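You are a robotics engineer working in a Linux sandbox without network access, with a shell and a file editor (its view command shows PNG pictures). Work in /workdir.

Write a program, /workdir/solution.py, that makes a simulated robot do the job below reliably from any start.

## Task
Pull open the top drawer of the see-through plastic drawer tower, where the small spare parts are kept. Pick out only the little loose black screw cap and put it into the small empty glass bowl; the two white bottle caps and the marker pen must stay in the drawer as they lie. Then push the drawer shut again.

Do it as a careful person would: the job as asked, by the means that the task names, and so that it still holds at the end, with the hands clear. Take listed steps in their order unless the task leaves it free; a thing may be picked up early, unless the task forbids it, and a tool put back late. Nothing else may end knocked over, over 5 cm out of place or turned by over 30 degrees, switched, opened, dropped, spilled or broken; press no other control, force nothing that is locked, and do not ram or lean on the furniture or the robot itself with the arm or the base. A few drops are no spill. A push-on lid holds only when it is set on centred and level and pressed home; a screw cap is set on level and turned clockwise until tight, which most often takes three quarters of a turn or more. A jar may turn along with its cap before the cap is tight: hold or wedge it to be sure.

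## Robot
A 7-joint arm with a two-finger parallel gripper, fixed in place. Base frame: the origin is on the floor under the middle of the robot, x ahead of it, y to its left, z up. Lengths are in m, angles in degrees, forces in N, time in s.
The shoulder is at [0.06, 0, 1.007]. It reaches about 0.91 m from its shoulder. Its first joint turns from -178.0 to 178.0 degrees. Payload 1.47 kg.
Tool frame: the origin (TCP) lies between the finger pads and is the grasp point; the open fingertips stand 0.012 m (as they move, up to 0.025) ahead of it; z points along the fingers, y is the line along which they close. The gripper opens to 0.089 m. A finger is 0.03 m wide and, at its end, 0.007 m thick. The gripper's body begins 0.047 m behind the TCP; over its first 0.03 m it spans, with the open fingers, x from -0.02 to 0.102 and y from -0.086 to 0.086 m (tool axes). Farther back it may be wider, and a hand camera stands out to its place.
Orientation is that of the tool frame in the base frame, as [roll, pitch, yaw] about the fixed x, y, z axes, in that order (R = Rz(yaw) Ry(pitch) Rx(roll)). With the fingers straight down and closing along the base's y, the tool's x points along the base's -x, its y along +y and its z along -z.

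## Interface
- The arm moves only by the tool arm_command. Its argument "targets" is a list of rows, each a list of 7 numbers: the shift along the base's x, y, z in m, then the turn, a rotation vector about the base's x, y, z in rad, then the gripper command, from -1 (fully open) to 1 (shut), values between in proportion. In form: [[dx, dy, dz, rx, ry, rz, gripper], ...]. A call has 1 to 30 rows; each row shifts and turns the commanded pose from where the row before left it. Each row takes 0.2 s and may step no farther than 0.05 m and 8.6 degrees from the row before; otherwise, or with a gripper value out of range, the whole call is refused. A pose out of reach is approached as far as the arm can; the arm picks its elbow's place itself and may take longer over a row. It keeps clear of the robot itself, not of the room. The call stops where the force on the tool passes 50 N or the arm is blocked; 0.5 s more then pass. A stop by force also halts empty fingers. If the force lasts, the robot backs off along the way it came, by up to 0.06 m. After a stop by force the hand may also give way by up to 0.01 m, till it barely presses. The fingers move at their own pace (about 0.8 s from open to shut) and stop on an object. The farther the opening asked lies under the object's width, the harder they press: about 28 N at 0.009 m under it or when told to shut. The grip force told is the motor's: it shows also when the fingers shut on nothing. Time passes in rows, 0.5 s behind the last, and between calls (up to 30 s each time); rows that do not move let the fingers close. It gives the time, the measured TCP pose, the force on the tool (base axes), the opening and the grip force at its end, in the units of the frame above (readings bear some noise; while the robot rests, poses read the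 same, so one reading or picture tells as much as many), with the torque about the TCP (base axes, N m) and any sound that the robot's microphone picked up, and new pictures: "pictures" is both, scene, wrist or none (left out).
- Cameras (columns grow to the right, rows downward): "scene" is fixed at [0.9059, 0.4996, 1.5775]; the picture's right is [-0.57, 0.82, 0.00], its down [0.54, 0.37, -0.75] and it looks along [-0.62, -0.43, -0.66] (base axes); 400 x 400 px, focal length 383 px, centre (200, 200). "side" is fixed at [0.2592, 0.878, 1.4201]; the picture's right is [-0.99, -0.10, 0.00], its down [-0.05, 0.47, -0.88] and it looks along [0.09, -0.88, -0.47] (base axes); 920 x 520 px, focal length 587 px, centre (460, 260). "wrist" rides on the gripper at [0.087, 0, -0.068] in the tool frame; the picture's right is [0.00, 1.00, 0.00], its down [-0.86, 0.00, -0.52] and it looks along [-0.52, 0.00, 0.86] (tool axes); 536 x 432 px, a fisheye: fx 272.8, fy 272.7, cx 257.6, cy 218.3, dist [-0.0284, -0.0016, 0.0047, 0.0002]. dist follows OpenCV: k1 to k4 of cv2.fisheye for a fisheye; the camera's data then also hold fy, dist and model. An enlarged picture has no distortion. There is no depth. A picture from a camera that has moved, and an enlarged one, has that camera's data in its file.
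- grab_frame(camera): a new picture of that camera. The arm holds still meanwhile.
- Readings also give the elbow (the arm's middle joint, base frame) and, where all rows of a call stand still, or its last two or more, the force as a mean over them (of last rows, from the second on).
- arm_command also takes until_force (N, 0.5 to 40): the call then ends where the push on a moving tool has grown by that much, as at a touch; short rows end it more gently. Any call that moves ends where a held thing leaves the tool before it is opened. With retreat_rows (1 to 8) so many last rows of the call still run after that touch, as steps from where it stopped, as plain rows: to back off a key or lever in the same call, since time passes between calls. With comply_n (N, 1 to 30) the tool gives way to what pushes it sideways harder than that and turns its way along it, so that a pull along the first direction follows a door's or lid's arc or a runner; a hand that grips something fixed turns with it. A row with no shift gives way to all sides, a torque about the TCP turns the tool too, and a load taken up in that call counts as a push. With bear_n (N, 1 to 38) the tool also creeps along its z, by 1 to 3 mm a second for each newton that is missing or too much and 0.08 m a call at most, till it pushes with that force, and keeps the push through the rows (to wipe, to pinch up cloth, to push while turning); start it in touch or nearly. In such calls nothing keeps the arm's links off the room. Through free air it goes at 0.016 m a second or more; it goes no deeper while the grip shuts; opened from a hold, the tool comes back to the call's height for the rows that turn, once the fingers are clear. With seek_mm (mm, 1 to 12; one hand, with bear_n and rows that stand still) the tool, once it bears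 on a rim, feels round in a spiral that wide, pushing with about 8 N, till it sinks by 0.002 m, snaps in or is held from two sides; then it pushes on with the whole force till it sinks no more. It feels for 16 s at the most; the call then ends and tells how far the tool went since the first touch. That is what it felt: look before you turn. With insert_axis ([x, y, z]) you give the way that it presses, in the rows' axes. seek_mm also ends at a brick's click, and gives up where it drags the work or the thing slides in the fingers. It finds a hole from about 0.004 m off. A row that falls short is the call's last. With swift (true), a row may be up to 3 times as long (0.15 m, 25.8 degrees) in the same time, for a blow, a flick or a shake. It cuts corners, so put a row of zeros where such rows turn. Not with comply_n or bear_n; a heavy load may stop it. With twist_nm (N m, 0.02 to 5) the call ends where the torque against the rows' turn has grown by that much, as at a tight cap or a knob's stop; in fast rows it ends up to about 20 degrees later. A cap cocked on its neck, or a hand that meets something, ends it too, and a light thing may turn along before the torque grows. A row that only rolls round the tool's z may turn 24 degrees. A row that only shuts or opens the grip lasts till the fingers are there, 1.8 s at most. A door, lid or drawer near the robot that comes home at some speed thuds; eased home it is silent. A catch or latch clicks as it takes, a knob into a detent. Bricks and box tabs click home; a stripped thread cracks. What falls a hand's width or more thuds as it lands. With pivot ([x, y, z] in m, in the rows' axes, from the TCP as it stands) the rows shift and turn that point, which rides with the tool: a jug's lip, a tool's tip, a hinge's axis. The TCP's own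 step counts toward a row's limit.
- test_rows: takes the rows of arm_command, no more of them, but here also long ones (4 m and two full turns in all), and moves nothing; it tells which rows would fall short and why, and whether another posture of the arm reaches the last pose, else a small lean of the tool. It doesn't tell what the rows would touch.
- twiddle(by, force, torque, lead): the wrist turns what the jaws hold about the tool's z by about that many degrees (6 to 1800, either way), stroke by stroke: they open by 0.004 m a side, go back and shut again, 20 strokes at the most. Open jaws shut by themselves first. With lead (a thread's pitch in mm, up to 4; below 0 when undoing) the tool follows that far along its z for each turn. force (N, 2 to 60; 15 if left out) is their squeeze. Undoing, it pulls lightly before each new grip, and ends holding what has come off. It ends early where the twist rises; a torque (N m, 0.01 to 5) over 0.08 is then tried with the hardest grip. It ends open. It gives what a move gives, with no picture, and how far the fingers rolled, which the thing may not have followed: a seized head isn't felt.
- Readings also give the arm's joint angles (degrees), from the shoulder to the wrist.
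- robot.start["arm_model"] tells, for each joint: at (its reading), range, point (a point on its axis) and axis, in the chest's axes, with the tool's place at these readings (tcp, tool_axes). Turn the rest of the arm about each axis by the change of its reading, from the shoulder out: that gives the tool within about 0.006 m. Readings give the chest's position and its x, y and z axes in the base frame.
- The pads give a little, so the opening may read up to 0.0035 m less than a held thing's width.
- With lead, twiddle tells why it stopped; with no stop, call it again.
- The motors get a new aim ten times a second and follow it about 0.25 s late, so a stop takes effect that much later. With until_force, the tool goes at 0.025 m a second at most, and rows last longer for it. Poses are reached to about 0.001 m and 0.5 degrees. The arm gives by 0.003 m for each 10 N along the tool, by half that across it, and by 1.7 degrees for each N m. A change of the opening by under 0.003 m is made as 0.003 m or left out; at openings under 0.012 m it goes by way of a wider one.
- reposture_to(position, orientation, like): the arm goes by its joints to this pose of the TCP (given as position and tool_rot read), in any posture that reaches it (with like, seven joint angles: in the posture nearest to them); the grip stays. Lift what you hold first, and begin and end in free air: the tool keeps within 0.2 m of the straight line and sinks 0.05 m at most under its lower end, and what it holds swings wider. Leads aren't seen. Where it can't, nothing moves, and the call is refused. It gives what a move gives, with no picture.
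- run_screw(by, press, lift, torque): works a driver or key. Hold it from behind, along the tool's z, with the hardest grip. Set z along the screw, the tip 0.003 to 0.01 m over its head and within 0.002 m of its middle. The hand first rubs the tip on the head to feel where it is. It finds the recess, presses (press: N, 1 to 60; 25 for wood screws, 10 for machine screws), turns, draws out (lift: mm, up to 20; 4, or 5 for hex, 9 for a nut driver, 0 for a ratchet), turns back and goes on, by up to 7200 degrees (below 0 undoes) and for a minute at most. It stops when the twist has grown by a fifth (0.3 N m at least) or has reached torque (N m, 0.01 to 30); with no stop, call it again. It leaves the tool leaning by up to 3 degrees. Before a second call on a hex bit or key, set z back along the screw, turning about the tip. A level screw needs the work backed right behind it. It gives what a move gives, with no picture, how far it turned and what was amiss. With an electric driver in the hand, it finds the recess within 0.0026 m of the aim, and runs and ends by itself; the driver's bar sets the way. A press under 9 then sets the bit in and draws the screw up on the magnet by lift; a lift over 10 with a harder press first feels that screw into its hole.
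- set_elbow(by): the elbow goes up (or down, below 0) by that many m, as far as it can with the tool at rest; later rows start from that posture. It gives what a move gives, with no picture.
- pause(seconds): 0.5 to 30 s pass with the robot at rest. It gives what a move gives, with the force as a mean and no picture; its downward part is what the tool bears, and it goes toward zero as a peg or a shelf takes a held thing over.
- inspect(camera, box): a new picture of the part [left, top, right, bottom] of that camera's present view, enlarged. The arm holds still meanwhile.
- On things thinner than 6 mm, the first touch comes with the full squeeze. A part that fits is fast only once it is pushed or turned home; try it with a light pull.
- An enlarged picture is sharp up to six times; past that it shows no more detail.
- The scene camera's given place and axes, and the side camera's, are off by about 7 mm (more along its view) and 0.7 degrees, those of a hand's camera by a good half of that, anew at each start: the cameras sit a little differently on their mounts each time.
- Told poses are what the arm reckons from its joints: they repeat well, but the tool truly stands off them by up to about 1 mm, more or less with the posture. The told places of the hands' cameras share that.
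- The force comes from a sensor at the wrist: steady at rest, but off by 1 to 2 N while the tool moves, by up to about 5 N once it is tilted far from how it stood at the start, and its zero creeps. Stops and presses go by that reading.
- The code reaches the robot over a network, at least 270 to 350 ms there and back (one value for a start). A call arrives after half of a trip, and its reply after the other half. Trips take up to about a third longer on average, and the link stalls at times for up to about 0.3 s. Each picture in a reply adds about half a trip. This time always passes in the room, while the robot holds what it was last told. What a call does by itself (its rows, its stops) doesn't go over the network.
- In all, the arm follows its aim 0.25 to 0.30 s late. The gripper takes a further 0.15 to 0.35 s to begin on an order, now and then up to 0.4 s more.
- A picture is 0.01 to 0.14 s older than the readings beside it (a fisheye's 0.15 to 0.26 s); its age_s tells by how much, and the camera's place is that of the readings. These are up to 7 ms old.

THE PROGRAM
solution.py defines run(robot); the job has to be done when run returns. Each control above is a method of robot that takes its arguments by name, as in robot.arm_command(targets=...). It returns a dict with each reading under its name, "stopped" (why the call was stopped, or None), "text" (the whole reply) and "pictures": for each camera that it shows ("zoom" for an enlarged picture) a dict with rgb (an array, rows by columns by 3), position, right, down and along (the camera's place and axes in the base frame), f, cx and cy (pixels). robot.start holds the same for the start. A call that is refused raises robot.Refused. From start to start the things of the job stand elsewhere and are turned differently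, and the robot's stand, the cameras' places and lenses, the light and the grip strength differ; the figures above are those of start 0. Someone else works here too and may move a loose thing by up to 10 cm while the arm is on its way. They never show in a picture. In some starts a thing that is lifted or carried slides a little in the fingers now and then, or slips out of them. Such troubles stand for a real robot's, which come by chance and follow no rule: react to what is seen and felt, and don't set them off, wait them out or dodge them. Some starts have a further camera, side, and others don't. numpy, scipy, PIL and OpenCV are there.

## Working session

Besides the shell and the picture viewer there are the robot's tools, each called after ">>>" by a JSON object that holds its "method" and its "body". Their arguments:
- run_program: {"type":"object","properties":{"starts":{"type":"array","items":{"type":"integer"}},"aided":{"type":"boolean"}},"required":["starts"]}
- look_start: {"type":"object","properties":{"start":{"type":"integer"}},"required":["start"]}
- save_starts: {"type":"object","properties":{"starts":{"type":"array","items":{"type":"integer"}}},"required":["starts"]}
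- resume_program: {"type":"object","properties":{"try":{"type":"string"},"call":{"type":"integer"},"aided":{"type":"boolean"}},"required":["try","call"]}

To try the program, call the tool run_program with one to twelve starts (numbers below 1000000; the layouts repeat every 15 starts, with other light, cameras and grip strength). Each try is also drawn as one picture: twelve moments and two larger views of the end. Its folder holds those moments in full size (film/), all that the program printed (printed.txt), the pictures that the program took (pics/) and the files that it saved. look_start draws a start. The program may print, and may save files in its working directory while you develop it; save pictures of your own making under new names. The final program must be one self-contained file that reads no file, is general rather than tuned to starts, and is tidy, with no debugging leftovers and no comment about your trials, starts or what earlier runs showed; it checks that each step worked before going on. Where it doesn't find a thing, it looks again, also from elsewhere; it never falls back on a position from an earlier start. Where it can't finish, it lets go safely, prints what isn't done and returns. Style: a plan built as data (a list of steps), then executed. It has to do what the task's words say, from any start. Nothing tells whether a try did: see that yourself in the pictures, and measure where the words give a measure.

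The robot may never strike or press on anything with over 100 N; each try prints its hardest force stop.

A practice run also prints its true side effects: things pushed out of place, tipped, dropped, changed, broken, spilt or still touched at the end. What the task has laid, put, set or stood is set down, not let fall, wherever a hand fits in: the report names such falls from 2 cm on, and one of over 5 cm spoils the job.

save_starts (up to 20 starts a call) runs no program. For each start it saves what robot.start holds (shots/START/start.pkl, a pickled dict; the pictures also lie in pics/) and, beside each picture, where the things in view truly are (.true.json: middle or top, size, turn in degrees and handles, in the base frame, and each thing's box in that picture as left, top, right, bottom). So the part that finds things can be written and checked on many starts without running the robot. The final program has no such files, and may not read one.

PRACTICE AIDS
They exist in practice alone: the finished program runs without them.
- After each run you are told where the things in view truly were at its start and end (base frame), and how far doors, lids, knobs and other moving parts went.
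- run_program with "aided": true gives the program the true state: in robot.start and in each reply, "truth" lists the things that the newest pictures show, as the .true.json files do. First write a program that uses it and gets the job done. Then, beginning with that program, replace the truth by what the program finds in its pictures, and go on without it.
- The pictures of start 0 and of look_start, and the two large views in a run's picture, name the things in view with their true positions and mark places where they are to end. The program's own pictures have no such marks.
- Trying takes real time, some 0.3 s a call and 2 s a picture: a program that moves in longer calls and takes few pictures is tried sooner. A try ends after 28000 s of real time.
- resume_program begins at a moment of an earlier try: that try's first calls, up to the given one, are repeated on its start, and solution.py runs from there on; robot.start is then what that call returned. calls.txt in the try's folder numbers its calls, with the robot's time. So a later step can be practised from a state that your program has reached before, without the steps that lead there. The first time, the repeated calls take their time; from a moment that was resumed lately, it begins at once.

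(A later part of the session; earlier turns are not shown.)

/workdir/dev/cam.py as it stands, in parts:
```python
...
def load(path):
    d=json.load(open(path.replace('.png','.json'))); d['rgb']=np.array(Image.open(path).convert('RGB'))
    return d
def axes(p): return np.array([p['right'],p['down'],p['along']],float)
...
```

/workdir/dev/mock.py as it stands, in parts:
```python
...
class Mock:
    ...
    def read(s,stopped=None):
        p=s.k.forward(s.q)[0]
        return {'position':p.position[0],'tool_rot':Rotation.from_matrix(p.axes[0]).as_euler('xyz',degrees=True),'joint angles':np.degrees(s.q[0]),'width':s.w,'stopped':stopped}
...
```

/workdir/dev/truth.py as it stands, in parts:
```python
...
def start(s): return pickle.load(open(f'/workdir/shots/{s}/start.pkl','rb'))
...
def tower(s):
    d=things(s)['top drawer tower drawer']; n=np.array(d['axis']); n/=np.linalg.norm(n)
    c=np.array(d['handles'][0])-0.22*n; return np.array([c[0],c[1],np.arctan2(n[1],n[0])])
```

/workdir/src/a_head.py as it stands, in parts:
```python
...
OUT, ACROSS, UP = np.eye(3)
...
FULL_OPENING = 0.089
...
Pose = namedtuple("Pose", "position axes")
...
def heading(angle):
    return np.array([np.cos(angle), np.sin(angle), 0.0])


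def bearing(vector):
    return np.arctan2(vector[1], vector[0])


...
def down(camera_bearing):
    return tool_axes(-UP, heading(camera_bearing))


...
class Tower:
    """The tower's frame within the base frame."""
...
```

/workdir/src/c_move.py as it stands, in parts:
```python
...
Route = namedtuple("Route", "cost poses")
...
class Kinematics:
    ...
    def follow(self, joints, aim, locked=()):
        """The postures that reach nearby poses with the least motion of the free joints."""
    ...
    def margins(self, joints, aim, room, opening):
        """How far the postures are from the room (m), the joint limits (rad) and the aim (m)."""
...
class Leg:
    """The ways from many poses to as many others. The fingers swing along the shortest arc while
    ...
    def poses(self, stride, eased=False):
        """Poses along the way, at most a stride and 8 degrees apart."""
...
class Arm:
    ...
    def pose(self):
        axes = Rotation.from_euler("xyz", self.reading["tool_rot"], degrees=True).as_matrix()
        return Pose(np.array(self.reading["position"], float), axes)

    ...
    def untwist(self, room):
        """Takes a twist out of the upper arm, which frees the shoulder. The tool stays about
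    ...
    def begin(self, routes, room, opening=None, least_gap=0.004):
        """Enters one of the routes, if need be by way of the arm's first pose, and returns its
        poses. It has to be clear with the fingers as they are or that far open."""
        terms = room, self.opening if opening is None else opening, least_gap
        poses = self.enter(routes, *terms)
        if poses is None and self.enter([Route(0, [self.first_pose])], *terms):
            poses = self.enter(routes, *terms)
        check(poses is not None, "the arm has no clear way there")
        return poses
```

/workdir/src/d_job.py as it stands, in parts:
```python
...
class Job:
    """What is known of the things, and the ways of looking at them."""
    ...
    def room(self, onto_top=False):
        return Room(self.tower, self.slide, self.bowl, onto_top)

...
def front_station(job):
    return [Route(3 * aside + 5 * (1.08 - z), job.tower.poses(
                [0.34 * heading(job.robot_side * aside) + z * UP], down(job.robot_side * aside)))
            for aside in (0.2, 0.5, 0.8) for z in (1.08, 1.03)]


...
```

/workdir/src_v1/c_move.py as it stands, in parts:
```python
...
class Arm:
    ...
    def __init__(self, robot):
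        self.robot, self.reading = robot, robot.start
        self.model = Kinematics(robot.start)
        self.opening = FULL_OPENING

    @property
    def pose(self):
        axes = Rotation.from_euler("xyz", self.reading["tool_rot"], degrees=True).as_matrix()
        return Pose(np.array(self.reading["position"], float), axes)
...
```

```bash
cd /workdir; head -c 28000 src/d_job.py
```

```text
# -------------------------------------------------------------------------------------------------
# The job
# -------------------------------------------------------------------------------------------------

FREE_HEIGHT = 1.01                # a height of the tool at which the hand is clear of everything
FIRST_PULL = 0.12                 # how far the drawer is drawn by its handle
HANDLE_OPENING, CAP_OPENING = 0.046, 0.04


class Job:
    """What is known of the things, and the ways of looking at them."""

    def __init__(self, robot):
        self.arm = arm = Arm(robot)
        self.views = [View(name, picture, arm.pose, arm.width)
                      for name, picture in robot.start["pictures"].items()]
        self.mount = np.zeros(6)
        self.tower = self.bowl = self.cap = self.marker = None
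        self.slide = 0.0          # how far the drawer is out, at the most
        self.way_out = None       # while the hand is among things: a first shift, then a direction

    @property
    def robot_side(self):
        """The side of the tower, 1 or -1 along its y, on which the robot stands."""
        return np.copysign(1, self.tower.to_local(self.arm.model.shoulder)[1])

    @property
    def holding_cap(self):
        return self.arm.laden and 0.75 * CAP_HEIGHT < self.arm.width < 1.1 * CAP_WIDTH

    @property
    def cap_in_bowl(self):
        return self.cap is not None and self.cap[2] == BOWL_FLOOR

    def room(self, onto_top=False):
        return Room(self.tower, self.slide, self.bowl, onto_top)

    def look(self):
        view = self.arm.look()
        view.remount(self.mount)
        return view

    def tour(self, stations):
        """Yields a view from each station that the arm can reach. A station is a list of routes."""
        self.arm.opening = FULL_OPENING
        for routes in stations:
            try:
                self.arm.begin(routes, self.room())
            except Trouble as trouble:
                print(f"Passing over a viewpoint: {trouble}.")
                continue
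            yield self.look()

    def refit(self, view):
        """Adds a view of the shut tower to those that fix its place and the camera's mounting."""
        self.views.append(view)
        self.tower, self.mount, share = fit_tower(self.views, self.tower)
        check(share > 0.6, "the tower's edges don't match the pictures")

    def withdraw(self):
        """Takes the hand up into free air."""
        if self.way_out is not None:
            ease, direction = self.way_out
            self.arm.shift(ease)
            rise = max(FREE_HEIGHT - self.arm.pose.position[2], 0)
            self.arm.shift(rise * direction / direction[2], 0.03, eased=True)
            self.way_out = None

    def spot_bowl(self, view):
        """Notes the bowl's place if it shows in the view. Tells whether it does."""
        bowl = see_bowl(view, self.tower)
        if bowl is not None:
            self.bowl = bowl
        return bowl is not None

    def spot_cap(self, view, on_top):
        """Notes the cap's place if it shows in the view, on the top or in the drawer. Tells
        whether it does."""
        if on_top:
            blobs = black_blobs(view, self.tower, TOP, (-HALF, -HALF), (HALF, HALF))
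            places = cap_places(blobs, None)
            for place in places:
                if apart(place, self.bowl) < 0.55 * BOWL_RADIUS:
                    place[2] = BOWL_FLOOR
        else:
            blobs = black_blobs(view, self.tower, FLOOR, (self.slide - INNER_HALF, -INNER_HALF),
                                (self.slide + HALF, INNER_HALF))
            marker = marker_line(view, self.tower, blobs)
            self.marker = self.marker if marker is None else marker
            places = cap_places(blobs, self.marker)
        if self.cap is not None:
            places = sorted(places, key=lambda place: apart(place, self.cap))[:1]
        if len(places) == 1:
            self.cap = places[0]
        return len(places) == 1


def round_stations(arm):
    """Viewpoints close round the robot, looking away from it."""
    shoulder = arm.model.shoulder
    first = bearing(arm.pose.position - shoulder)
    for way in first + np.radians([0, 45, -45, 90, -90, 135, -135]):
        place = shoulder + 0.33 * heading(way) + 0.23 * UP
        yield [Route(abs(aside), [Pose(place, down(way + np.pi + aside))])
               for aside in np.radians([-60, -40, 40, 60])]


def front_station(job):
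    return [Route(3 * aside + 5 * (1.08 - z), job.tower.poses(
                [0.34 * heading(job.robot_side * aside) + z * UP], down(job.robot_side * aside)))
            for aside in (0.2, 0.5, 0.8) for z in (1.08, 1.03)]


def slant_station(job):
    return [Route(5 * y, job.tower.poses(
                [(0.33, job.robot_side * y, 1.03)], down(-job.robot_side * 1.1)))
            for y in (-0.08, 0, 0.08, 0.16)]


def top_stations(job):
    """Viewpoints over the top: aimed at the bowl if its place is known, at the middle, and at
    each quarter."""
    spots = [(0, 0), (0.1, 0.1), (-0.1, 0.1), (-0.1, -0.1), (0.1, -0.1)]
    for spot in spots if job.bowl is None else [job.bowl[:2]] + spots:
        target = np.r_[spot, (TOP + BOWL_RIM) / 2]
        toward_robot = bearing(job.tower.to_local(job.arm.model.shoulder) - target)
        routes = []
        for slope, aside, roll in product(np.radians([70, 60, 50]), np.radians([-25, 0, 25]),
                                          np.radians(np.arange(-135, 181, 45))):
            back = np.cos(slope) * heading(toward_robot + aside) + np.sin(slope) * UP
            axes = tool_axes(-back, heading(toward_robot + roll)) @ turn(np.radians(15) * ACROSS)
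            place = target + 0.36 * back - axes @ WRIST_CAMERA
            routes.append(Route(-3 * slope, job.tower.poses([place], axes)))
        yield routes


def drawer_stations(job):
    """Viewpoints over the open drawer, looking down and in."""
    for x, y in ((0.33, 0), (0.3, 0.08), (0.3, -0.08), (0.42, 0), (0.28, 0)):
        yield [Route(abs(aside), job.tower.poses([(x, y, FREE_HEIGHT)], down(aside)))
               for aside in (-0.5, 0, 0.5)]


def descents(place, opening, tilts, way=0.0):
    """The ways down to a place along the fingers, which are upright or tilted by those degrees.
    Each is a cost, the hand's axes, and the tool's positions in free air and with the fingertips on
    the ground. Tilted fingers go a little farther, so that their low corner comes to the place."""
    leans = [0 * UP] + [np.radians(tilt) * heading(way + aside)
                        for tilt in tilts for aside in np.radians(np.arange(0, 360, 45))]
    for lean, side in product(leans, np.radians(np.arange(0, 360, 15))):
        axes = turn(lean) @ down(way + side)
        overhang = np.abs(axes[2, :2]) @ (FINGER_HALF, opening / 2 + FINGER_THICK)
        tips = place + np.r_[FINGER_HALF * axes[2, 0] * axes[:2, 0], overhang]
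        low = tips - TIP_AHEAD * axes[:, 2]
        high = low + (FREE_HEIGHT - low[2]) / axes[2, 2] * axes[:, 2]
        yield 15 * lean @ lean + 40 * axes[2, 1] ** 2, axes, high, low


def find_tower(job):
    """Finds the tower's square top in the views at hand, or else in new ones round the robot."""
    job.tower = None
    new_views = accumulate([view] for view in job.tour(round_stations(job.arm)))
    for views in chain([job.views], new_views):
        tower, mount, share = fit_tower(views, find_top(views))
        if share > 0.6:
            job.tower, job.mount, job.views = tower, mount, views
            return
    raise Trouble("it shows in no picture")


def find_front(job):
    """Looks at the faces that are turned to the robot, the likeliest first, for the drawers."""
    faces = [Tower(*job.tower.place + (0, 0, quarter * np.pi / 2)) for quarter in range(4)]
    faces = [face for face in faces if face.to_local(job.arm.model.shoulder)[0] > 0]
    faces.sort(key=lambda face: -sum(front_likeness(view, face) for view in job.views))
    for job.tower in faces:
        for view in job.tour([front_station(job), slant_station(job)]):
            job.refit(view)
        if max(front_likeness(view, job.tower) for view in job.views[-2:]) > 0.55:
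            return
    raise Trouble("no face looks like the front")


def find_bowl(job):
    for view in job.tour(top_stations(job)):
        job.refit(view)
        if job.spot_bowl(view):
            return
    raise Trouble("it doesn't show on the tower")


def draw_by_handle(job):
    """Pinches the handle from the front, with the hand level, and draws the drawer part way."""
    arm, out = job.arm, job.tower.out
    routes = []
    for yaw, side in product(np.radians(np.arange(-35, 36, 7)), (1, -1)):
        x = HALF + TIP_AHEAD * np.cos(yaw) + FINGER_HALF * abs(np.sin(yaw))
        y = TIP_AHEAD * np.sin(yaw)
        places = [(x + FIRST_PULL + 0.04, y, FREE_HEIGHT), (x + FIRST_PULL + 0.04, y, LIP_HEIGHT),
                  (x + 0.04, y, LIP_HEIGHT)]
        routes.append(Route(yaw ** 2, job.tower.poses(
            places, tool_axes(-heading(yaw), side * ACROSS))))
    arm.opening = HANDLE_OPENING
    _, outer, inner = arm.begin(routes, Room(job.tower, 0.0, job.bowl))
    front = shifted(inner, -0.04 * out)
    job.way_out = 0.04 * out, UP
    arm.move(outer)
    arm.move(shifted(front, (job.slide + 0.014) * out), 0.025, eased=True)
    depth = arm.feel(front, -out, 3, 0.012)
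    check(depth < 0.012, "the fingers found no drawer front")
    if job.slide == 0:
        job.tower = Tower(*job.tower.place - depth * out)
        front = arm.pose
    arm.shift(0.002 * out)
    job.slide = FIRST_PULL
    try:
        arm.grip(0.0)
        check(abs(arm.width - LIP_SIZE) < 0.005, "the fingers missed the handle")
        arm.move(shifted(front, (FIRST_PULL + 0.002) * out), 0.02, eased=True)
        check(abs(arm.width - LIP_SIZE) < 0.005, "the handle slipped from the fingers")
    finally:
        arm.grip(HANDLE_OPENING)
    job.withdraw()


def hook_front(job):
    """Dips the shut fingers behind the drawer's front and feels for it."""
    arm, out = job.arm, job.tower.out
    routes = []
    for side, y in product(np.radians(np.arange(0, 360, 30)), (-0.06, 0, 0.06)):
        axes = down(side)
        x = HALF - WALL_THICK - np.abs(axes[0, :2]) @ (FINGER_HALF, FINGER_THICK) - 0.014
        places = [(x + job.slide, y, FREE_HEIGHT), (x + job.slide, y, RIM),
                  (x + TRAVEL + 0.014, y, RIM), (x + TRAVEL, y, FREE_HEIGHT)]
        routes.append(Route(5 * abs(y) + abs(np.sin(2 * side)), job.tower.poses(places, axes)))
    arm.opening = 0.0
    behind = arm.begin(routes, Room(job.tower, 0.0, job.bowl))[1]
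    job.way_out = -0.01 * out, UP
    arm.move(shifted(behind, 0.04 * UP))
    check(arm.feel(behind, -UP, 5, 0) == np.inf, "the fingers came down on something")
    depth = arm.feel(shifted(behind, 0.014 * out), out, 2, 0.012)
    check(abs(depth) < 0.012, "the fingers found no drawer front")


def press_home(arm, end, direction, short):
    """Eases the drawer toward the end of its travel and feels for the stop there, which may come
    so much short. Returns how far beyond the expected end it came."""
    arm.move(shifted(end, -0.015 * direction), 0.02, eased=True)
    for _ in range(3):
        depth = arm.feel(end, direction, 6, 0.02)
        if depth > -short:
            break
    return depth


def pull_fully_open(job):
    """Pulls the drawer on to its stop with the fingers hooked behind its front."""
    arm, out = job.arm, job.tower.out
    end = shifted(arm.pose, (TRAVEL - job.slide) * out)
    try:
        press_home(arm, end, out, 0.005)
    finally:
        job.slide = TRAVEL + (arm.pose.position - end.position) @ out
    check(job.slide > TRAVEL - 0.02, "the drawer sticks")
    job.withdraw()


def find_cap(job):
    """Looks for the cap in the drawer and, should it have been dropped, on the top. Returns the
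    view in which it shows."""
    areas = [(drawer_stations, False)] if job.slide > 0 else []
    if job.cap is not None:
        areas.append((top_stations, True))
    for count in (1, None):
        for stations, on_top in areas:
            for view in job.tour(islice(stations(job), count)):
                if (not on_top or job.spot_bowl(view)) and job.spot_cap(view, on_top):
                    return view
    raise Trouble("the cap shows nowhere")


def hover_over_cap(job, view):
    """Brings the fingers to just over the cap, clear of what lies round it in the view. Returns the
    pose that grasps it."""
    routes, prints = [], []
    pads = np.array([(x, side * (CAP_OPENING / 2 + y), 0)
                     for x, y, side in product((-0.018, -0.009, 0, 0.009, 0.018),
                                               (0, 0.007, 0.014), (1, -1))])
    for cost, axes, high, low in descents(job.cap, CAP_OPENING, [10, 20, 30, 40]):
        routes.append(Route(cost, job.tower.poses([high, low - 0.05 * axes[:, 2], low], axes)))
        prints.append(job.cap + pads @ axes.T * (1, 1, 0) + 0.008 * UP)
    crowding = clutter(view, job.tower, job.cap, np.array(prints))
    routes = [Route(cost + 60 * crowd, poses) for (cost, poses), crowd in zip(routes, crowding)]
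    job.arm.opening = CAP_OPENING
    _, hover, grasp = job.arm.begin(routes, job.room(onto_top=job.cap[2] > FLOOR), least_gap=0.002)
    job.way_out = 0 * UP, -grasp.axes[:, 2]
    job.arm.move(hover, eased=True)
    return grasp


def pick_cap(job):
    """Picks the cap up where a close look shows it. If that view is blocked, the place has to be
    the one at which the cap was seen the time before."""
    arm, earlier = job.arm, job.cap
    if job.holding_cap:
        return
    view = find_cap(job)
    if job.cap_in_bowl:
        return
    planned = job.cap
    grasp = hover_over_cap(job, view)
    if not job.spot_cap(job.look(), on_top=planned[2] > FLOOR):
        check(earlier is not None and apart(earlier, planned) < 0.005, "the cap doesn't show there")
    check(apart(job.cap, planned) < 0.012, "the cap has moved")
    correction = job.tower.axes @ (job.cap - planned)
    arm.shift(correction - 0.025 * job.way_out[1])
    depth = arm.feel(shifted(grasp, correction), grasp.axes[:, 2], 3, 0.008)
    check(depth > -0.005, "the fingers came down on something")
    arm.shift(0.002 * UP)
    arm.grip(0.0)
    if not job.holding_cap:
        arm.grip(CAP_OPENING)
        raise Trouble("the fingers missed the cap")
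    job.withdraw()
    check(job.holding_cap, "the cap slipped from the fingers")


def hover_over(job, place, room):
    """Carries the cap to over a place. Returns the pose that sets it down there."""
    outward = bearing(place - job.tower.to_local(job.arm.model.shoulder))
    routes = [Route(cost, job.tower.poses([high, low + 0.008 * UP], axes))
              for cost, axes, high, low in descents(place, CAP_WIDTH, [10, 20, 28, 34], outward)]
    low = job.arm.begin(routes, room, opening=CAP_WIDTH + 0.008, least_gap=0.0)[1]
    check(job.holding_cap, "the cap slipped from the fingers")
    return shifted(low, -0.008 * UP)


def set_down(job, low):
    """Lowers the cap until it or the fingers touch, lets go and rises."""
    arm, fingers = job.arm, low.axes[:, 2]
    job.way_out = 0 * UP, -fingers
    arm.move(shifted(low, -0.09 * fingers))
    depth = arm.feel(low, fingers, 2, 0.008)
    check(job.holding_cap, "the cap slipped from the fingers")
    check(depth > -0.015, "the hand came down on something")
    arm.shift(0.003 * UP)
    arm.grip(arm.width + 0.009)
    job.withdraw()


def place_cap(job):
    """Sets the cap down on the bowl's floor, where the bowl stands at that moment."""
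    if job.cap_in_bowl:
        return
    for _ in range(3):
        planned = job.bowl
        low = hover_over(job, planned, job.room(onto_top=True))
        if not job.spot_bowl(job.look()):
            for routes in top_stations(job):
                job.arm.begin(routes, job.room())
                if job.spot_bowl(job.look()):
                    break
        elif apart(job.bowl, planned) < 0.012:
            set_down(job, shifted(low, job.tower.axes @ (job.bowl - planned)))
            return
    raise Trouble("the bowl doesn't stay where it is seen")


def confirm_cap_in_bowl(job, views):
    job.cap = np.r_[job.bowl[:2], TOP]
    for view in views:
        if job.spot_bowl(view) and job.spot_cap(view, on_top=True):
            check(job.cap_in_bowl, "the cap lies beside the bowl")
            return
    raise Trouble("the cap doesn't show in the bowl")


def see_cap_in_bowl(job):
    job.arm.grip(FULL_OPENING)
    confirm_cap_in_bowl(job, chain([job.look()], job.tour(islice(top_stations(job), 3))))


def shut_drawer(job):
    """Pushes the drawer home by its handle, with the shut fingers slanting down."""
    arm, out = job.arm, job.tower.out
    corners = np.array(list(product(
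        (-FINGER_HALF, FINGER_HALF), (-FINGER_THICK, FINGER_THICK), (TIP_AHEAD,))))
    routes = []
    for tilt, yaw, roll in product(*map(np.radians, ([35, 50], [-30, 0, 30], [-90, 0, 90]))):
        axes = tool_axes(-np.sin(tilt) * heading(yaw) - np.cos(tilt) * UP, -UP) @ turn(roll * UP)
        tips = corners @ axes.T
        tip = tips[tips[:, 0] < tips[:, 0].min() + 0.002].mean(0)
        x, y, z = (HALF + LIP_SIZE + WALL_THICK, 0, LIP_HEIGHT) - tip
        places = [(x + job.slide + 0.02, y, FREE_HEIGHT), (x + job.slide + 0.02, y, z),
                  (x + 0.02, y, z), (x + 0.05, y, FREE_HEIGHT)]
        routes.append(Route(abs(yaw), job.tower.poses(places, axes)))
    arm.opening = 0.0
    _, outer, inner, _ = arm.begin(routes, Room(job.tower, 0.0, job.bowl))
    home = shifted(inner, -0.02 * out)
    job.way_out = 0.05 * out, UP
    arm.move(outer, 0.03, eased=True)
    arm.feel(shifted(outer, -0.02 * out), -out, 2, 0.005)
    depth = press_home(arm, home, -out, 0.001)
    check(depth < 0.012, "the fingers slipped off the handle")
    job.slide = max(-depth, 0.0)
    check(job.slide < 0.003, "the drawer stops short")
    job.slide = 0.0
    job.withdraw()


def stand_clear(job):
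    """Leaves the hand high up, where it sees that the cap still lies in the bowl."""
    confirm_cap_in_bowl(job, job.tour(islice(top_stations(job), 3)))


# Each step: what it is to do, the action, the action from which to go on after a failure, and how
# often it may fail.
Step = namedtuple("Step", "task action resume failures")
PLAN = [
    Step("find the drawer tower", find_tower, find_tower, 0),
    Step("find the tower's front", find_front, find_tower, 1),
    Step("find the glass bowl", find_bowl, find_bowl, 1),
    Step("draw the top drawer out by its handle", draw_by_handle, draw_by_handle, 3),
    Step("hook the fingers behind the drawer's front", hook_front, draw_by_handle, 2),
    Step("pull the drawer fully open", pull_fully_open, hook_front, 1),
    Step("pick up the black cap", pick_cap, pick_cap, 8),
    Step("set the cap down in the bowl", place_cap, pick_cap, 8),
    Step("see that the cap lies in the bowl", see_cap_in_bowl, pick_cap, 2),
    Step("push the drawer shut", shut_drawer, shut_drawer, 2),
    Step("stand clear with the cap in the bowl", stand_clear, pick_cap, 1),
]


def give_up(job, steps, errors):
    """Puts the cap back where it was picked up, lifts the hand and tells what isn't done."""
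    try:
        if job.holding_cap:
            set_down(job, hover_over(job, job.cap, job.room(onto_top=job.cap[2] > FLOOR)))
    except errors as trouble:
        print(f"Could not put the cap back: {trouble}.")
    print("Not done: " + "; ".join(step.task for step in steps) + ".")


def run(robot):
    job, errors = Job(robot), (Trouble, robot.Refused)
    actions = [step.action for step in PLAN]
    index, failed = 0, Counter()
    while index < len(PLAN):
        step = PLAN[index]
        try:
            step.action(job)
            index += 1
        except errors as trouble:
            print(f"Could not {step.task}: {trouble}.")
            failed[step] += 1
            try:
                job.withdraw()
            except errors as blocked:
                print(f"Could not draw the hand back: {blocked}.")
            if failed[step] > step.failures:
                give_up(job, PLAN[index:], errors)
                return
            index = actions.index(step.resume)
    print("Done: the cap lies in the bowl and the drawer is shut.")
```

```bash
cd /workdir; cat dev/mock.py; cat dev/both.sh; ls dev shots | head -120
```

```text
import sys,time,pickle
sys.path.insert(0,'/workdir/dev'); import truth
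src=''.join(open(f'/workdir/src/{f}.py').read() for f in ('a_head','b_see','c_move','d_job'))
exec(src)
np.set_printoptions(precision=3,suppress=True,linewidth=200)
class Mock:
    class Refused(Exception): pass
    def __init__(s,start):
        s.start=start; s.k=Kinematics(start); s.q=np.radians([start['joint angles']]); s.w=.089; s.thing=0; s.rows=0; s.notes=[]
        s.aim=s.k.forward(s.q)[0]; s.start=dict(start,**s.read())
    def read(s,stopped=None):
        p=s.k.forward(s.q)[0]
        return {'position':p.position[0],'tool_rot':Rotation.from_matrix(p.axes[0]).as_euler('xyz',degrees=True),'joint angles':np.degrees(s.q[0]),'width':s.w,'stopped':stopped}
    def arm_command(s,targets,**k):
        assert 1<=len(targets)<=30
        a=s.k.forward(s.q)[0]
        for r in targets:
            r=np.array(r); assert np.linalg.norm(r[:3])<=.05 and np.linalg.norm(r[3:6])<=np.radians(8.6),r
            a=Pose(a.position+r[:3],turn(r[3:6])@a.axes); s.q=s.k.follow(s.q,a); s.rows+=1
            if (s.q<s.k.limits[:,0]).any() or (s.q>s.k.limits[:,1]).any(): s.notes.append('LIMIT')
        s.w=max((1-r[6])/2*.089,s.thing)
        return s.read()
    def test_rows(s,targets):
        assert len(targets)<=30
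        assert sum(np.linalg.norm(r[:3]) for r in targets)<4
        return {'text':'every row is in reach'}
    def reposture_to(s,position,orientation,like):
        s.q=np.radians([like]); s.notes.append('u'); return s.read()
def trial(s,bowl=None,cap=None,verbose=False):
    global fit_tower,find_top,front_likeness,clutter
    T=Tower(*truth.tower(s)); st=truth.start(s); st['pictures']={}
    b=T.to_local([v for k,v in truth.things(s%15).items() if 'glass bowl' in k][0]['centre']); b[2]=BOWL_FLOOR
    if bowl is not None: b=bowl(b,T)
    c=np.array(CAPS[s%15]+(FLOOR,))
    if cap is not None: c=cap(c,T)
    R=Mock(st); W={'cap':c,'bowl':b}
    fit_tower=lambda v,t:(T,np.zeros(6),1); find_top=lambda v:T
    front_likeness=lambda v,t: float(np.allclose(t.out,T.out)); clutter=lambda v,t,c,p:np.zeros(len(p))
    Job.look=lambda s:0
    def sb(j,v): j.bowl=W['bowl'].copy(); return True
    def sc(j,v,on_top):
        if on_top!=(W['cap'][2]>FLOOR): return False
        j.cap=W['cap'].copy(); return True
    Job.spot_bowl=sb; Job.spot_cap=sc
    def feel(a,aim,d,force,beyond):
        a.move(aim); return np.inf if force==5 else 0.0
    Arm.feel=feel
    def grip(a,o):
        p=T.to_local(a.pose.position)
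        if o==0: R.thing=.0235 if abs(a.pose.axes[2,2])<.2 else .0175; R.notes.append(f'g{np.degrees(np.arccos(-a.pose.axes[2,2])):.0f}')
        else:
            if R.thing==.0175: W['cap']=W['bowl'].copy(); R.notes.append(f'r{np.degrees(np.arccos(-a.pose.axes[2,2])):.0f}')
            R.thing=0
        a.opening=o; a.send([a.pose])
    Arm.grip=grip
    global print
    import builtins; msgs=[]; print=lambda *a:msgs.append(' '.join(map(str,a)))
    _init=Job.__init__
    t0=time.time()
    def init(j,r): _init(j,r); j.views=[0]
    Job.__init__=init
    try: run(R)
    finally: print=builtins.print; Job.__init__=_init
    ok=len(msgs)==1 and msgs[0].startswith('Done')
    print(s,'ok ' if ok else 'BAD',f'{time.time()-t0:.0f}s rows {R.rows}',b[:2],f'r={apart(T.to_base(b),R.k.shoulder):.2f}',c[:2],' '.join(R.notes),'' if ok else sorted(set(msgs)),flush=True)
CAPS={}
for L,r in {0:'005_start0',1:'007_start1',2:'006_start2',3:'006_start3',4:'006_start4',5:'007_start5',7:'006_start7',**{i:f'008_start{i}' for i in range(8,15)}}.items():
    x=[x for x in pickle.load(open(f'/workdir/runs/{r}/views.pkl','rb')) if x['name']=='drawer'][0]
    CAPS[L]=tuple(Tower(*truth.tower(L)).to_local([t for t in x['truth'] if 'vial' in t['name']][0]['centre'])[:2])
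CAPS[6]=(.3,0.)
if __name__=='__main__':
    for s in eval(sys.argv[1]): trial(s)
export OMP_NUM_THREADS=1 OPENBLAS_NUM_THREADS=1
timeout 550 python $1 "$2" > /tmp/k0.txt 2>&1 &
timeout 550 python $1 "$3" > /tmp/k1.txt 2>&1
wait
cat /tmp/k0.txt /tmp/k1.txt | sort -n -s | cut -c1-330
dev:
base.py
blobs.py
both.sh
build.sh
cam.py
data.py
faces.py
faces2.py
faults.py
faults_body.py
kin.py
mkfaults.py
mock.py
mont.py
p0_head.py
p1_stub.py
p2_motion.py
p3_aided.py
see0.py
see1.py
see2.py
stress.py
stress2.py
t_bias.py
t_face.py
t_fit.py
t_front.py
t_mask.py
t_obj.py
t_rim.py
t_top.py
trace.py
truth.py
wrong.py

shots:
0
1
10
11
12
13
14
15
16
17
18
19
2
20
21
22
23
24
25
26
27
28
29
3
30
31
32
33
34
35
36
37
38
39
4
40
41
42
43
44
45
46
47
48
49
5
50
51
52
53
54
6
7
8
9
```

```bash
cd /workdir; cat runs/015_start72/printed.txt; head -40 runs/015_start72/log.txt 2>/dev/null; ls runs/015_start72; grep -l "Passing over" runs/01[1-5]*/printed.txt
```

```text
Passing over a viewpoint: the arm has no clear way there.
Done: the cap lies in the bowl and the drawer is shut.
find_tower
find_front
    untwist 5.7 [0.1, -35.2, -1.7, 110.3, -0.6, 105.0, -147.8]
    untwist 5.7 [0.1, -35.2, -1.7, 110.3, -0.6, 105.0, -147.8]
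   ! begin Trouble('the arm has no clear way there')
    untwist 5.7 [0.1, -35.2, -1.7, 110.3, -0.6, 105.0, -147.8]
    t=10.3 rows=16  p=[0.4961, 0.3229, 1.0298] F=[0.4, -0.4, 0.1] w=0.0888 q=[6.3, 14.8, 35.1, 91.0, -8.6, 76.7, 24.6]  
  BEGIN 4 fingers [ 0.  0. -1.] camera [0.9502 0.3117 0.    ]
  REFIT [0.2073 0.4972 5.4997] [ 0.717   0.5139 -1.7152 -6.2637 -2.6362 -2.7744] front 0.98
find_bowl
    untwist 14.0 [36.5, 12.6, 0.0, 90.9, 0.2, 76.5, 18.4]
    t=17.8 rows=11  p=[0.1619, 0.3755, 1.1645] F=[0.3, -0.1, -0.1] w=0.0888 q=[52.1, -40.1, 16.5, 128.0, 11.6, 62.2, 40.4]  
  BEGIN 72 fingers [ 0.1817  0.4408 -0.879 ] camera [0.8736 0.338  0.3501]
  REFIT [0.2066 0.4975 5.5027] [ 0.194   0.9647 -2.7596 -5.7777 -2.1345 -4.4335] front -0.0
  BOWL True [-0.088 -0.084  0.884] [0.085  0.4997 0.884 ]
draw_by_handle
    untwist 17.8 [52.1, -40.1, 16.5, 128.0, 11.6, 62.2, 40.4]
    t=25.5 rows=26  p=[0.4744, 0.2273, 1.0123] F=[-0.1, -0.8, 0.2] w=0.046 q=[22.4, 38.1, -29.8, 92.8, 74.2, 130.8, 130.2]  
  BEGIN 22 fingers [-0.6195  0.785   0.    ] camera [-0.785  -0.6195  0.    ]
    t=27.6 rows=5  p=[0.4759, 0.2276, 0.8485] F=[0.0, -0.5, 0.3] w=0.046 q=[19.7, 57.8, -25.9, 87.0, 72.9, 125.5, 116.0]  
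    t=30.4 rows=9  p=[0.3714, 0.3294, 0.8495] F=[0.0, -0.8, 0.1] w=0.046 q=[36.3, 45.0, -24.7, 111.3, 78.6, 113.6, 111.0]  
    t=32.7 rows=9 {'until_force': 3} p=[0.3627, 0.3393, 0.8495] F=[0.7, -1.0, 0.5] w=0.046 q=[37.3, 44.2, -23.8, 112.6, 79.4, 112.4, 111.0] stopped in row 7: the force on the tool changed by as much as was asked; the commanded pose now lies on the row's line, as far along as the tool got 
  FEEL 3 -1.1
    t=33.8 rows=1  p=[0.3639, 0.3382, 0.8486] F=[-0.1, -0.8, 0.2] w=0.046 q=[37.1, 44.4, -23.8, 112.4, 79.3, 112.4, 110.9]  
    t=35.6 rows=1  p=[0.3641, 0.3376, 0.849] F=[0.4, -0.9, 2.7] w=0.0237 q=[37.0, 44.5, -23.8, 112.4, 79.3, 112.6, 111.0]  
    t=38.3 rows=9  p=[0.448, 0.254, 0.8489] F=[-4.4, -1.5, 1.5] w=0.0237 q=[23.7, 54.2, -25.2, 94.2, 73.2, 122.7, 114.1]  
    t=40.4 rows=1  p=[0.448, 0.254, 0.8489] F=[0.1, -0.6, -0.2] w=0.046 q=[23.7, 54.2, -25.2, 94.2, 73.2, 122.7, 114.1]  
    t=41.7 rows=2  p=[0.4776, 0.2257, 0.8491] F=[-0.3, -0.8, 0.2] w=0.046 q=[19.0, 57.7, -25.3, 86.7, 72.5, 125.2, 116.1]  
    t=44.4 rows=9  p=[0.4777, 0.2257, 1.0099] F=[0.3, -0.8, 0.3] w=0.046 q=[20.5, 38.4, -27.6, 92.2, 73.7, 130.2, 130.4]  
hook_front
    untwist 46.1 [-0.6, 35.1, 0.5, 93.3, 63.7, 118.9, 134.7]
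    t=53.4 rows=29  p=[0.4128, 0.2923, 1.0105] F=[-0.2, 0.1, 0.3] w=0.0 q=[20.0, -3.9, 19.1, 113.9, 1.2, 69.7, -6.6]  
  BEGIN 36 fingers [ 0.  0. -1.] camera [0.7036 0.7105 0.    ]
    t=55.0 rows=3  p=[0.4143, 0.2919, 0.9066] F=[-0.1, 0.5, 0.3] w=0.0 q=[20.2, 2.2, 19.3, 125.0, -0.5, 53.0, -5.9]  
    t=58.8 rows=14 {'until_force': 5} p=[0.4149, 0.2924, 0.8651] F=[0.0, -0.3, 0.0] w=0.0 q=[20.6, 6.5, 19.2, 127.6, -3.1, 46.6, -3.3]  
  FEEL 5 inf
    t=60.5 rows=9 {'until_force': 2} p=[0.4197, 0.2876, 0.8654] F=[0.1, 0.1, -0.1] w=0.0 q=[20.1, 6.5, 18.8, 127.4, -3.0, 46.6, -4.1] stopped in row 4: the force on the tool changed by as much as was asked; the commanded pose now lies on the row's line, as far along as the tool got 
  FEEL 2 -7.0
pull_fully_open
    t=63.8 rows=12  p=[0.5384, 0.1685, 0.8653] F=[-2.6, 1.1, 0.4] w=0.0 q=[9.1, 14.1, 10.8, 117.2, -3.6, 48.7, -23.2]  
calls.txt
film
film.png
log.txt
pics
printed.txt
solution.py
views.pkl
runs/013_start24/printed.txt
runs/015_start72/printed.txt
```

>>> {"method": "save_starts", "body": {"starts": [72,57,87]}}

```text
shots/72: start.pkl, pics/000_scene.true.json, pics/000_wrist.true.json, pics/000_side.true.json
shots/57: start.pkl, pics/000_scene.true.json, pics/000_wrist.true.json, pics/000_side.true.json
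shots/87: start.pkl, pics/000_scene.true.json, pics/000_wrist.true.json, pics/000_side.true.json
```

```bash
cd /workdir; cat dev/truth.py; python - <<'E'
import sys,pickle,numpy as np
sys.path.insert(0,'dev')
for s in range(55):
    st=pickle.load(open(f'shots/{s}/start.pkl','rb'))
    print(s%15,s,st['joint angles'],st['position'],st['tool_rot']) if s%15 in (12,0,9) else None
E
```

```text
import json,pickle,numpy as np,glob
def start(s): return pickle.load(open(f'/workdir/shots/{s}/start.pkl','rb'))
def things(s):
    seen={}
    for f in glob.glob(f'/workdir/shots/{s}/pics/000_*.true.json'):
        for t in json.load(open(f))['things']: seen[t['name']]=t
    return seen
def tower(s):
    d=things(s)['top drawer tower drawer']; n=np.array(d['axis']); n/=np.linalg.norm(n)
    c=np.array(d['handles'][0])-0.22*n; return np.array([c[0],c[1],np.arctan2(n[1],n[0])])
0 0 [74.3, -11.4, 1.4, 83.8, 0.3, 107.6, -104.2] [0.1501, 0.3618, 1.2356] [179.9, 0.0, 179.9]
9 9 [-38.2, -19.2, 7.9, 90.6, 2.6, 108.4, 150.1] [0.3558, -0.1496, 1.2356] [-179.9, -0.1, 180.0]
12 12 [78.5, -37.1, -40.7, 98.5, -24.7, 109.6, -144.7] [0.3892, 0.0412, 1.1989] [180.0, 0.0, 180.0]
0 15 [75.9, -23.7, -31.2, 88.2, -12.9, 111.8, -137.9] [0.3513, 0.151, 1.244] [180.0, 0.0, 179.9]
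9 24 [-36.2, -14.2, 2.4, 81.1, 0.7, 113.1, 146.3] [0.3452, -0.1849, 1.2626] [180.0, 0.0, 180.0]
12 27 [73.7, -29.6, -35.8, 96.1, -17.7, 107.7, -143.9] [0.3806, 0.092, 1.2109] [-180.0, 0.1, 179.9]
0 30 [71.0, -24.9, -34.6, 83.5, -15.6, 116.6, -148.1] [0.368, 0.0772, 1.2639] [-179.9, 0.0, 180.0]
9 39 [43.7, -16.5, -2.5, 88.0, -0.7, 108.4, -138.9] [0.3221, 0.2226, 1.238] [180.0, 0.0, 180.0]
12 42 [61.7, -40.1, -20.7, 111.8, -13.7, 105.9, -138.4] [0.3039, 0.1004, 1.1829] [-180.0, 0.1, -179.8]
0 45 [64.7, -30.6, -21.3, 90.2, -12.1, 118.1, -139.6] [0.3032, 0.104, 1.2658] [180.0, 0.0, 179.9]
9 54 [83.7, -43.5, -37.5, 99.8, -27.3, 114.4, -137.5] [0.3618, 0.0425, 1.2061] [179.8, -0.1, 180.0]
```

```bash
cd /workdir; cat > dev/postures.py <<'E'
import sys
sys.argv=[sys.argv[0]]+sys.argv[1:]
exec(open('/workdir/dev/mock.py').read().split("if __name__")[0])
import glob,os
ALL=sorted(int(os.path.basename(p)) for p in glob.glob('/workdir/shots/*'))
for L in eval(sys.argv[1]):
    T=Tower(*truth.tower(L)); res=[]
    for s in ALL[L%3::3]+[72]:
        st=truth.start(L); st['pictures']={}
        st['joint angles']=truth.start(s)['joint angles']
        R=Mock(st); j=Job(R); j.tower=T; j.look=lambda:1
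        r=''
        for station in (front_station,slant_station):
            import builtins
            try: j.arm.begin(station(j),j.room()); r+='+'
            except Trouble: r+='-'
        if r!='++': res.append((s,r))
    print(L,T.place,res,flush=True)
E
bash dev/both.sh dev/postures.py "range(0,15,2)" "range(1,15,2)"; python - <<'E'
import pickle
for s in (57,72,87):
    st=pickle.load(open(f'/workdir/shots/{s}/start.pkl','rb')); print(s,st['joint angles'],st['position'])
E
```

```text
0 [ 0.64  -0.004  2.356] []
1 [0.605 0.4   3.142] []
2 [0.605 0.4   3.142] [(5, '-+'), (8, '-+'), (20, '-+'), (38, '-+'), (50, '-+'), (53, '-+')]
3 [0.605 0.4   3.142] []
4 [ 0.711 -0.145  2.356] []
5 [ 0.137 -0.782  0.785] [(2, '--'), (11, '--'), (17, '--'), (26, '--'), (47, '--')]
6 [0.64  0.208 2.356] []
7 [ 0.746 -0.11   2.356] []
8 [ 0.4   -0.605  1.571] []
9 [ 0.64  -0.145  2.356] []
10 [ 0.746 -0.181  2.356] []
11 [ 0.711 -0.145  2.356] []
12 [ 0.208  0.499 -0.785] [(72, '-+')]
13 [ 0.55   0.555 -1.571] []
14 [ 0.711 -0.145  2.356] []
57 [44.4, -14.0, 0.7, 82.8, 0.2, 111.1, -134.9] [0.3042, 0.247, 1.2536]
72 [83.5, -57.4, -32.2, 106.6, -31.8, 121.9, -133.5] [0.3204, -0.0116, 1.1927]
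87 [52.8, -9.2, 0.2, 82.1, 0.0, 107.2, -127.0] [0.2914, 0.3082, 1.2324]
```

```bash
cd /workdir; python - <<'E'
import pickle,glob,os
for L in range(15):
    print(L,[ [round(x) for x in pickle.load(open(f'shots/{s}/start.pkl','rb'))['joint angles']] for s in range(L,55,15)])
for s in (5,20,35,50,2,11,17,26,47):
    st=pickle.load(open(f'shots/{s}/start.pkl','rb')); print(s,st['joint angles'],st['position'],st['tool_rot'])
print(st['arm_model']['range'])
E
```

```text
0 [[74, -11, 1, 84, 0, 108, -104], [76, -24, -31, 88, -13, 112, -138], [71, -25, -35, 84, -16, 117, -148], [65, -31, -21, 90, -12, 118, -140]]
1 [[85, -27, -40, 86, -19, 114, -139], [47, -7, 1, 88, 0, 99, -132], [70, -10, 1, 79, 0, 111, -109], [102, -6, 0, 80, 0, 107, -77]]
2 [[65, -12, 1, 84, 0, 107, -114], [65, -18, 1, 89, 0, 108, -114], [42, -3, 0, 79, 0, 104, -138], [54, -7, 0, 90, 0, 96, -126]]
3 [[97, -6, 0, 78, 0, 109, -83], [83, -32, -42, 81, -25, 122, -148], [58, -3, 1, 81, 0, 102, -121], [83, -35, -39, 85, -24, 121, -144]]
4 [[54, -15, -19, 80, -5, 114, -146], [49, -14, 1, 82, 0, 111, -130], [-36, -15, 2, 82, 0, 112, 146], [70, -35, -38, 101, -22, 106, -149]]
5 [[-103, -15, -1, 80, 0, 115, 76], [-84, -13, -1, 90, 0, 103, 96], [-32, -20, -14, 97, -5, 102, 134], [-101, -18, 0, 86, 0, 112, 78]]
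6 [[105, -36, -64, 86, -34, 108, -146], [68, -30, -36, 92, -18, 112, -151], [88, -9, 1, 80, 0, 109, -91], [51, -11, 4, 79, 1, 111, -125]]
7 [[-37, -18, 4, 91, 1, 107, 147], [77, -44, -41, 104, -29, 109, -146], [-34, -23, -1, 100, 0, 103, 145], [87, -41, -36, 96, -26, 116, -134]]
8 [[-53, -20, 0, 104, 0, 97, 127], [-31, -15, -16, 96, -4, 99, 133], [-67, -16, 0, 84, 0, 112, 113], [-81, -8, -6, 79, -1, 109, 92]]
9 [[-38, -19, 8, 91, 3, 108, 150], [-36, -14, 2, 81, 1, 113, 146], [44, -16, -2, 88, -1, 108, -139], [84, -44, -38, 100, -27, 114, -138]]
10 [[67, -31, -33, 104, -16, 102, -145], [54, -8, 1, 81, 0, 107, -126], [-31, -5, 6, 79, 1, 106, 156]]
11 [[45, -13, -2, 83, 0, 110, -137], [50, -23, 1, 98, 0, 104, -129], [-40, -17, 12, 86, 4, 111, 153]]
12 [[78, -37, -41, 98, -25, 110, -145], [74, -30, -36, 96, -18, 108, -144], [62, -40, -21, 112, -14, 106, -138]]
13 [[77, -14, 1, 91, 0, 103, -102], [45, -18, 0, 85, 0, 113, -135], [64, -11, 2, 80, 0, 111, -114]]
14 [[78, -38, -41, 89, -28, 118, -151], [71, -41, -28, 98, -21, 118, -141], [-33, -16, -6, 96, -2, 100, 141]]
5 [-102.6, -15.0, -0.9, 80.1, -0.3, 114.8, 76.5] [-0.0186, -0.32, 1.2709] [-180.0, 0.0, -180.0]
20 [-83.5, -13.0, -0.8, 90.0, -0.2, 102.9, 95.6] [0.0955, -0.3763, 1.2098] [180.0, 0.0, 180.0]
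35 [-31.9, -19.7, -13.6, 97.4, -4.7, 101.7, 134.3] [0.2823, -0.2715, 1.1984] [-180.0, 0.0, 180.0]
50 [-101.4, -17.5, -0.1, 85.7, -0.1, 111.8, 78.5] [-0.0055, -0.3203, 1.2546] [-180.0, 0.0, -180.0]
2 [64.6, -11.6, 1.0, 84.3, 0.0, 107.2, -114.4] [0.2131, 0.3401, 1.2338] [180.0, 0.2, -179.9]
11 [45.0, -13.0, -1.9, 82.6, -0.5, 110.4, -137.0] [0.322, 0.2399, 1.2491] [180.0, 0.0, 179.9]
17 [65.3, -17.6, 0.7, 89.4, 0.2, 108.2, -113.9] [0.1963, 0.3101, 1.2359] [-180.0, 0.0, 179.9]
26 [50.2, -22.6, 0.6, 98.4, 0.3, 104.2, -129.2] [0.2642, 0.2532, 1.21] [-180.0, 0.0, 180.0]
47 [53.7, -6.8, 0.3, 90.4, 0.0, 96.4, -126.0] [0.3103, 0.3434, 1.1727] [180.0, 0.0, 179.9]
[[-175.0, 175.0], [-116.0, 118.0], [-175.0, 175.0], [-3.0, 181.0], [-175.0, 175.0], [-95.0, 178.0], [-175.0, 175.0]]
```

```bash
cd /workdir; cat > dev/why.py <<'E'
import sys
exec(open('/workdir/dev/mock.py').read().split("if __name__")[0])
for L,s in ((12,72),(2,5),(5,2)):
    T=Tower(*truth.tower(L))
    st=truth.start(L); st['pictures']={}
    st['joint angles']=truth.start(s)['joint angles']
    R=Mock(st); j=Job(R); j.tower=T; arm=j.arm; room=j.room()
    arm.untwist(room); print(L,s,np.degrees(arm.joints).round())
    for lw in (0,1):
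      for r in front_station(j)[::2]:
        q=arm.joints; leg=Leg(arm.pose,r.poses[0],lw,arm.model.shoulder); M=[];Q=[]
        for aim in leg.poses(.025):
            aim=Pose(aim.position[None],aim.axes[None]); q=arm.model.follow(q,aim); M.append(np.ravel(arm.model.margins(q,aim,room,.089))); Q.append(q[0])
        M=np.array(M); Q=np.degrees(Q); print(lw,M[:,0].min().round(3),M[:,0].argmin(),len(M),M[:,1].min().round(2),M[:,2].max().round(4),Q[M[:,0].argmin()].round(),Q[-1].round())
E
python dev/why.py
```

```text
12 72 [[  -3.  -35.    0.  110.    0.  105. -149.]]
0 0.07 0 20 -1.66 0.0 [  -0.  -35.   -0.  111.   -0.  104. -155.] [  38.  -15.   -4.  114.   -1.   81. -270.]
0 0.07 0 18 -1.28 0.0 [  -0.  -35.   -0.  112.    0.  104. -154.] [  41.  -35.   -4.  130.   -2.   85. -249.]
0 0.069 0 16 -0.87 0.0 [  -0.  -36.    0.  112.    0.  104. -154.] [  42.  -52.    3.  139.    3.   94. -225.]
1 -0.019 20 26 0.59 0.0 [-43. -36.  48. 113.  26.  92.  18.] [-52. -43.  58. 112.  36.  94.  57.]
1 -0.093 24 28 0.59 0.0 [-53. -65.  41. 124.  39. 110.  33.] [-57. -73.  42. 124.  44. 115.  54.]
1 -0.098 16 30 0.39 0.0 [-40. -60.  29. 125.  26. 110. -27.] [-67. -94.  26. 130.  39. 137.  53.]
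2 5 [[-103.  -15.   -1.   80.   -0.  115.   76.]]
0 -0.097 43 44 -0.04 0.0 [-46. -67.  53. 110.  53. 113. 177.] [-46. -67.  53. 110.  53. 113. 177.]
0 -0.088 35 36 0.54 0.0 [-52. -68.  47. 118.  48. 112. 144.] [-52. -68.  47. 118.  48. 112. 144.]
0 -0.053 31 32 0.88 0.0 [-57. -56.  49. 119.  40. 102. 119.] [-57. -56.  49. 119.  40. 102. 119.]
1 0.05 0 44 -5.93 0.0 [-103.  -15.    2.   81.    0.  114.   87.] [ -97. -103.   13.  104.   86.  167.  515.]
1 0.049 0 42 -4.76 0.0 [-103.  -16.    2.   82.    0.  114.   87.] [-124. -105.    1.  105.   61.  179.  448.]
1 0.049 0 40 -4.54 0.0 [-103.  -16.    2.   82.    0.  114.   87.] [-123. -103.   16.  110.   68.  164.  435.]
5 2 [[  65.  -12.    1.   84.    0.  107. -114.]]
0 -0.229 12 49 0.74 0.0 [  50.   -6.  -16.   86.   -2.  100. -114.] [ -22.   28.  -58.   74.   23.   90. -132.]
0 -0.206 9 45 0.49 0.0 [  53.  -10.  -14.   89.   -3.  101. -118.] [   1.    6.  -74.   96.    5.   82. -147.]
0 -0.193 8 45 0.43 0.0 [  54.  -12.  -14.   90.   -3.  102. -123.] [   6.  -27.  -69.  104.  -26.   87. -150.]
1 -0.202 11 49 -5.49 0.0 [  58.   -7.  -21.   86.   -3.  100. -201.] [ -27.   25.  -49.   74.   18.   89. -489.]
1 -0.184 8 45 -5.1 0.0 [  60.  -11.  -18.   89.   -4.  102. -189.] [  43.  -52.  -71.   92.  -50.  103. -467.]
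1 -0.175 7 45 -5.34 0.0 [  61.  -13.  -17.   90.   -4.  102. -185.] [  39.  -76.  -52.   98.  -67.  124. -481.]
```

```bash
cd /workdir; cp -r src src_v2; cat dev/stress.py | tail -20; echo ------; tail -25 dev/stress2.py; grep -n first_pose -r src dev/*.py
```

```text
import sys; sys.path.insert(0,'/workdir/dev')
import mock, numpy as np
for s in eval(sys.argv[1]):
    rng=np.random.default_rng(s+1000)
    def bowl(b,T):
        for _ in range(100):
            a=rng.uniform(0,2*np.pi); n=b+rng.uniform(.05,.1)*np.array([np.cos(a),np.sin(a),0])
            if np.abs(n[:2]).max()<.135: return n
        return b
    def cap(c,T):
        for _ in range(100):
            a=rng.uniform(0,2*np.pi); n=c+rng.uniform(.05,.1)*np.array([np.cos(a),np.sin(a),0])
            if abs(n[1])<.15 and .14<n[0]<.48: return n
        return c
    mock.trial(s,bowl,cap)
------
import sys; sys.path.insert(0,'/workdir/dev')
import mock, numpy as np
for s in eval(sys.argv[1]):
    L=s%15
    def bowl(b,T):
        w=b-T.to_local(np.array([.06,0,0])); w[2]=0; r=np.linalg.norm(w)
        return b+w/r*min(.1,[.82,.835,.85][s//15%3]-r)
    def cap(c,T):
        return np.array([[.15,.165,.18][s//15%3],[0,.06,-.06][s%3],c[2]])
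    mock.trial(s,bowl,cap if s%2 else None)
src/c_move.py:177:        self.first_pose, self.opening = self.pose, FULL_OPENING
src/c_move.py:311:        if poses is None and self.enter([Route(0, [self.first_pose])], *terms):
```

```bash
cd /workdir; bash dev/both.sh dev/stress.py "range(0,44,2)" "range(1,44,2)" > /tmp/before.txt; grep -c ' ok ' /tmp/before.txt; grep BAD /tmp/before.txt; wc -l /tmp/before.txt
```

```text
44
44 /tmp/before.txt
```

```bash
cd /workdir; python - <<'E'
import re
p='src/c_move.py'; s=open(p).read()
s=s.replace("""        self.first_pose, self.opening = self.pose, FULL_OPENING
""","""        self.opening = FULL_OPENING
        # A pose close by the first one, in which every joint has room to turn either way.
        way = bearing(self.pose.position - self.model.shoulder)
        self.home = Pose(self.model.shoulder + 0.4 * heading(way) + 0.22 * UP, down(way))
""")
s=s.replace("Route(0, [self.first_pose])","Route(0, [self.home])")
s=s.replace("""if need be by way of the arm's first pose, and returns its
        poses. It has""","""if need be by way of the arm's home pose, and returns its
        poses. It has""")
open(p,'w').write(s)
E
bash dev/both.sh dev/postures.py "range(0,15,2)" "range(1,15,2)"
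```

```text
0 [ 0.64  -0.004  2.356] []
1 [0.605 0.4   3.142] []
2 [0.605 0.4   3.142] []
3 [0.605 0.4   3.142] []
4 [ 0.711 -0.145  2.356] []
5 [ 0.137 -0.782  0.785] [(2, '--'), (11, '--'), (17, '--'), (26, '--'), (47, '--')]
6 [0.64  0.208 2.356] []
7 [ 0.746 -0.11   2.356] []
8 [ 0.4   -0.605  1.571] []
9 [ 0.64  -0.145  2.356] []
10 [ 0.746 -0.181  2.356] []
11 [ 0.711 -0.145  2.356] []
12 [ 0.208  0.499 -0.785] []
13 [ 0.55   0.555 -1.571] []
14 [ 0.711 -0.145  2.356] []
```

```bash
cd /workdir; bash dev/both.sh dev/stress.py "range(0,44,2)" "range(1,44,2)" > /tmp/after.txt; grep -c ' ok ' /tmp/after.txt; grep BAD /tmp/after.txt; diff <(cut -d' ' -f1,2,5- /tmp/before.txt) <(cut -d' ' -f1,2,5- /tmp/after.txt)
```

```text
44
```

```bash
cd /workdir; bash dev/both.sh dev/stress2.py "range(0,44,2)" "range(1,44,2)" > /tmp/after2.txt; grep -c ' ok ' /tmp/after2.txt; grep BAD /tmp/after2.txt | cut -c1-260; wc -l /tmp/after2.txt
```

```text
34
1 BAD 82s rows 500 [-0.084 -0.126] r=0.82 [0.15 0.06] u u u g90 u u u ['Could not pick up the black cap: the arm has no clear way there.', 'Not done: pick up the black cap; set the cap down in the bowl; see that the cap lies in the bowl; push the drawer shut; 
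3 BAD 95s rows 347 [-0.037  0.035] r=0.69 [0.15 0.  ] u u g90 u u u ['Could not pick up the black cap: the arm has no clear way there.', 'Not done: pick up the black cap; set the cap down in the bowl; see that the cap lies in the bowl; push the drawer shut; st
7 BAD 90s rows 550 [ 0.016 -0.184] r=0.81 [0.15 0.06] g90 u u ['Could not pick up the black cap: the arm has no clear way there.', 'Not done: pick up the black cap; set the cap down in the bowl; see that the cap lies in the bowl; push the drawer shut; stand cl
11 BAD 96s rows 361 [-0.101  0.041] r=0.74 [ 0.15 -0.06] u g90 u u u u ['Could not pick up the black cap: the arm has no clear way there.', 'Not done: pick up the black cap; set the cap down in the bowl; see that the cap lies in the bowl; push the drawer shut;
38 BAD 74s rows 316 [-0.107 -0.124] r=0.85 [0.278 0.   ] u g90 u u u u g10 r0 ['Could not set the cap down in the bowl: the arm has no clear way there.', 'Not done: set the cap down in the bowl; see that the cap lies in the bowl; push the drawer shut; stand cl
39 /tmp/after2.txt
```

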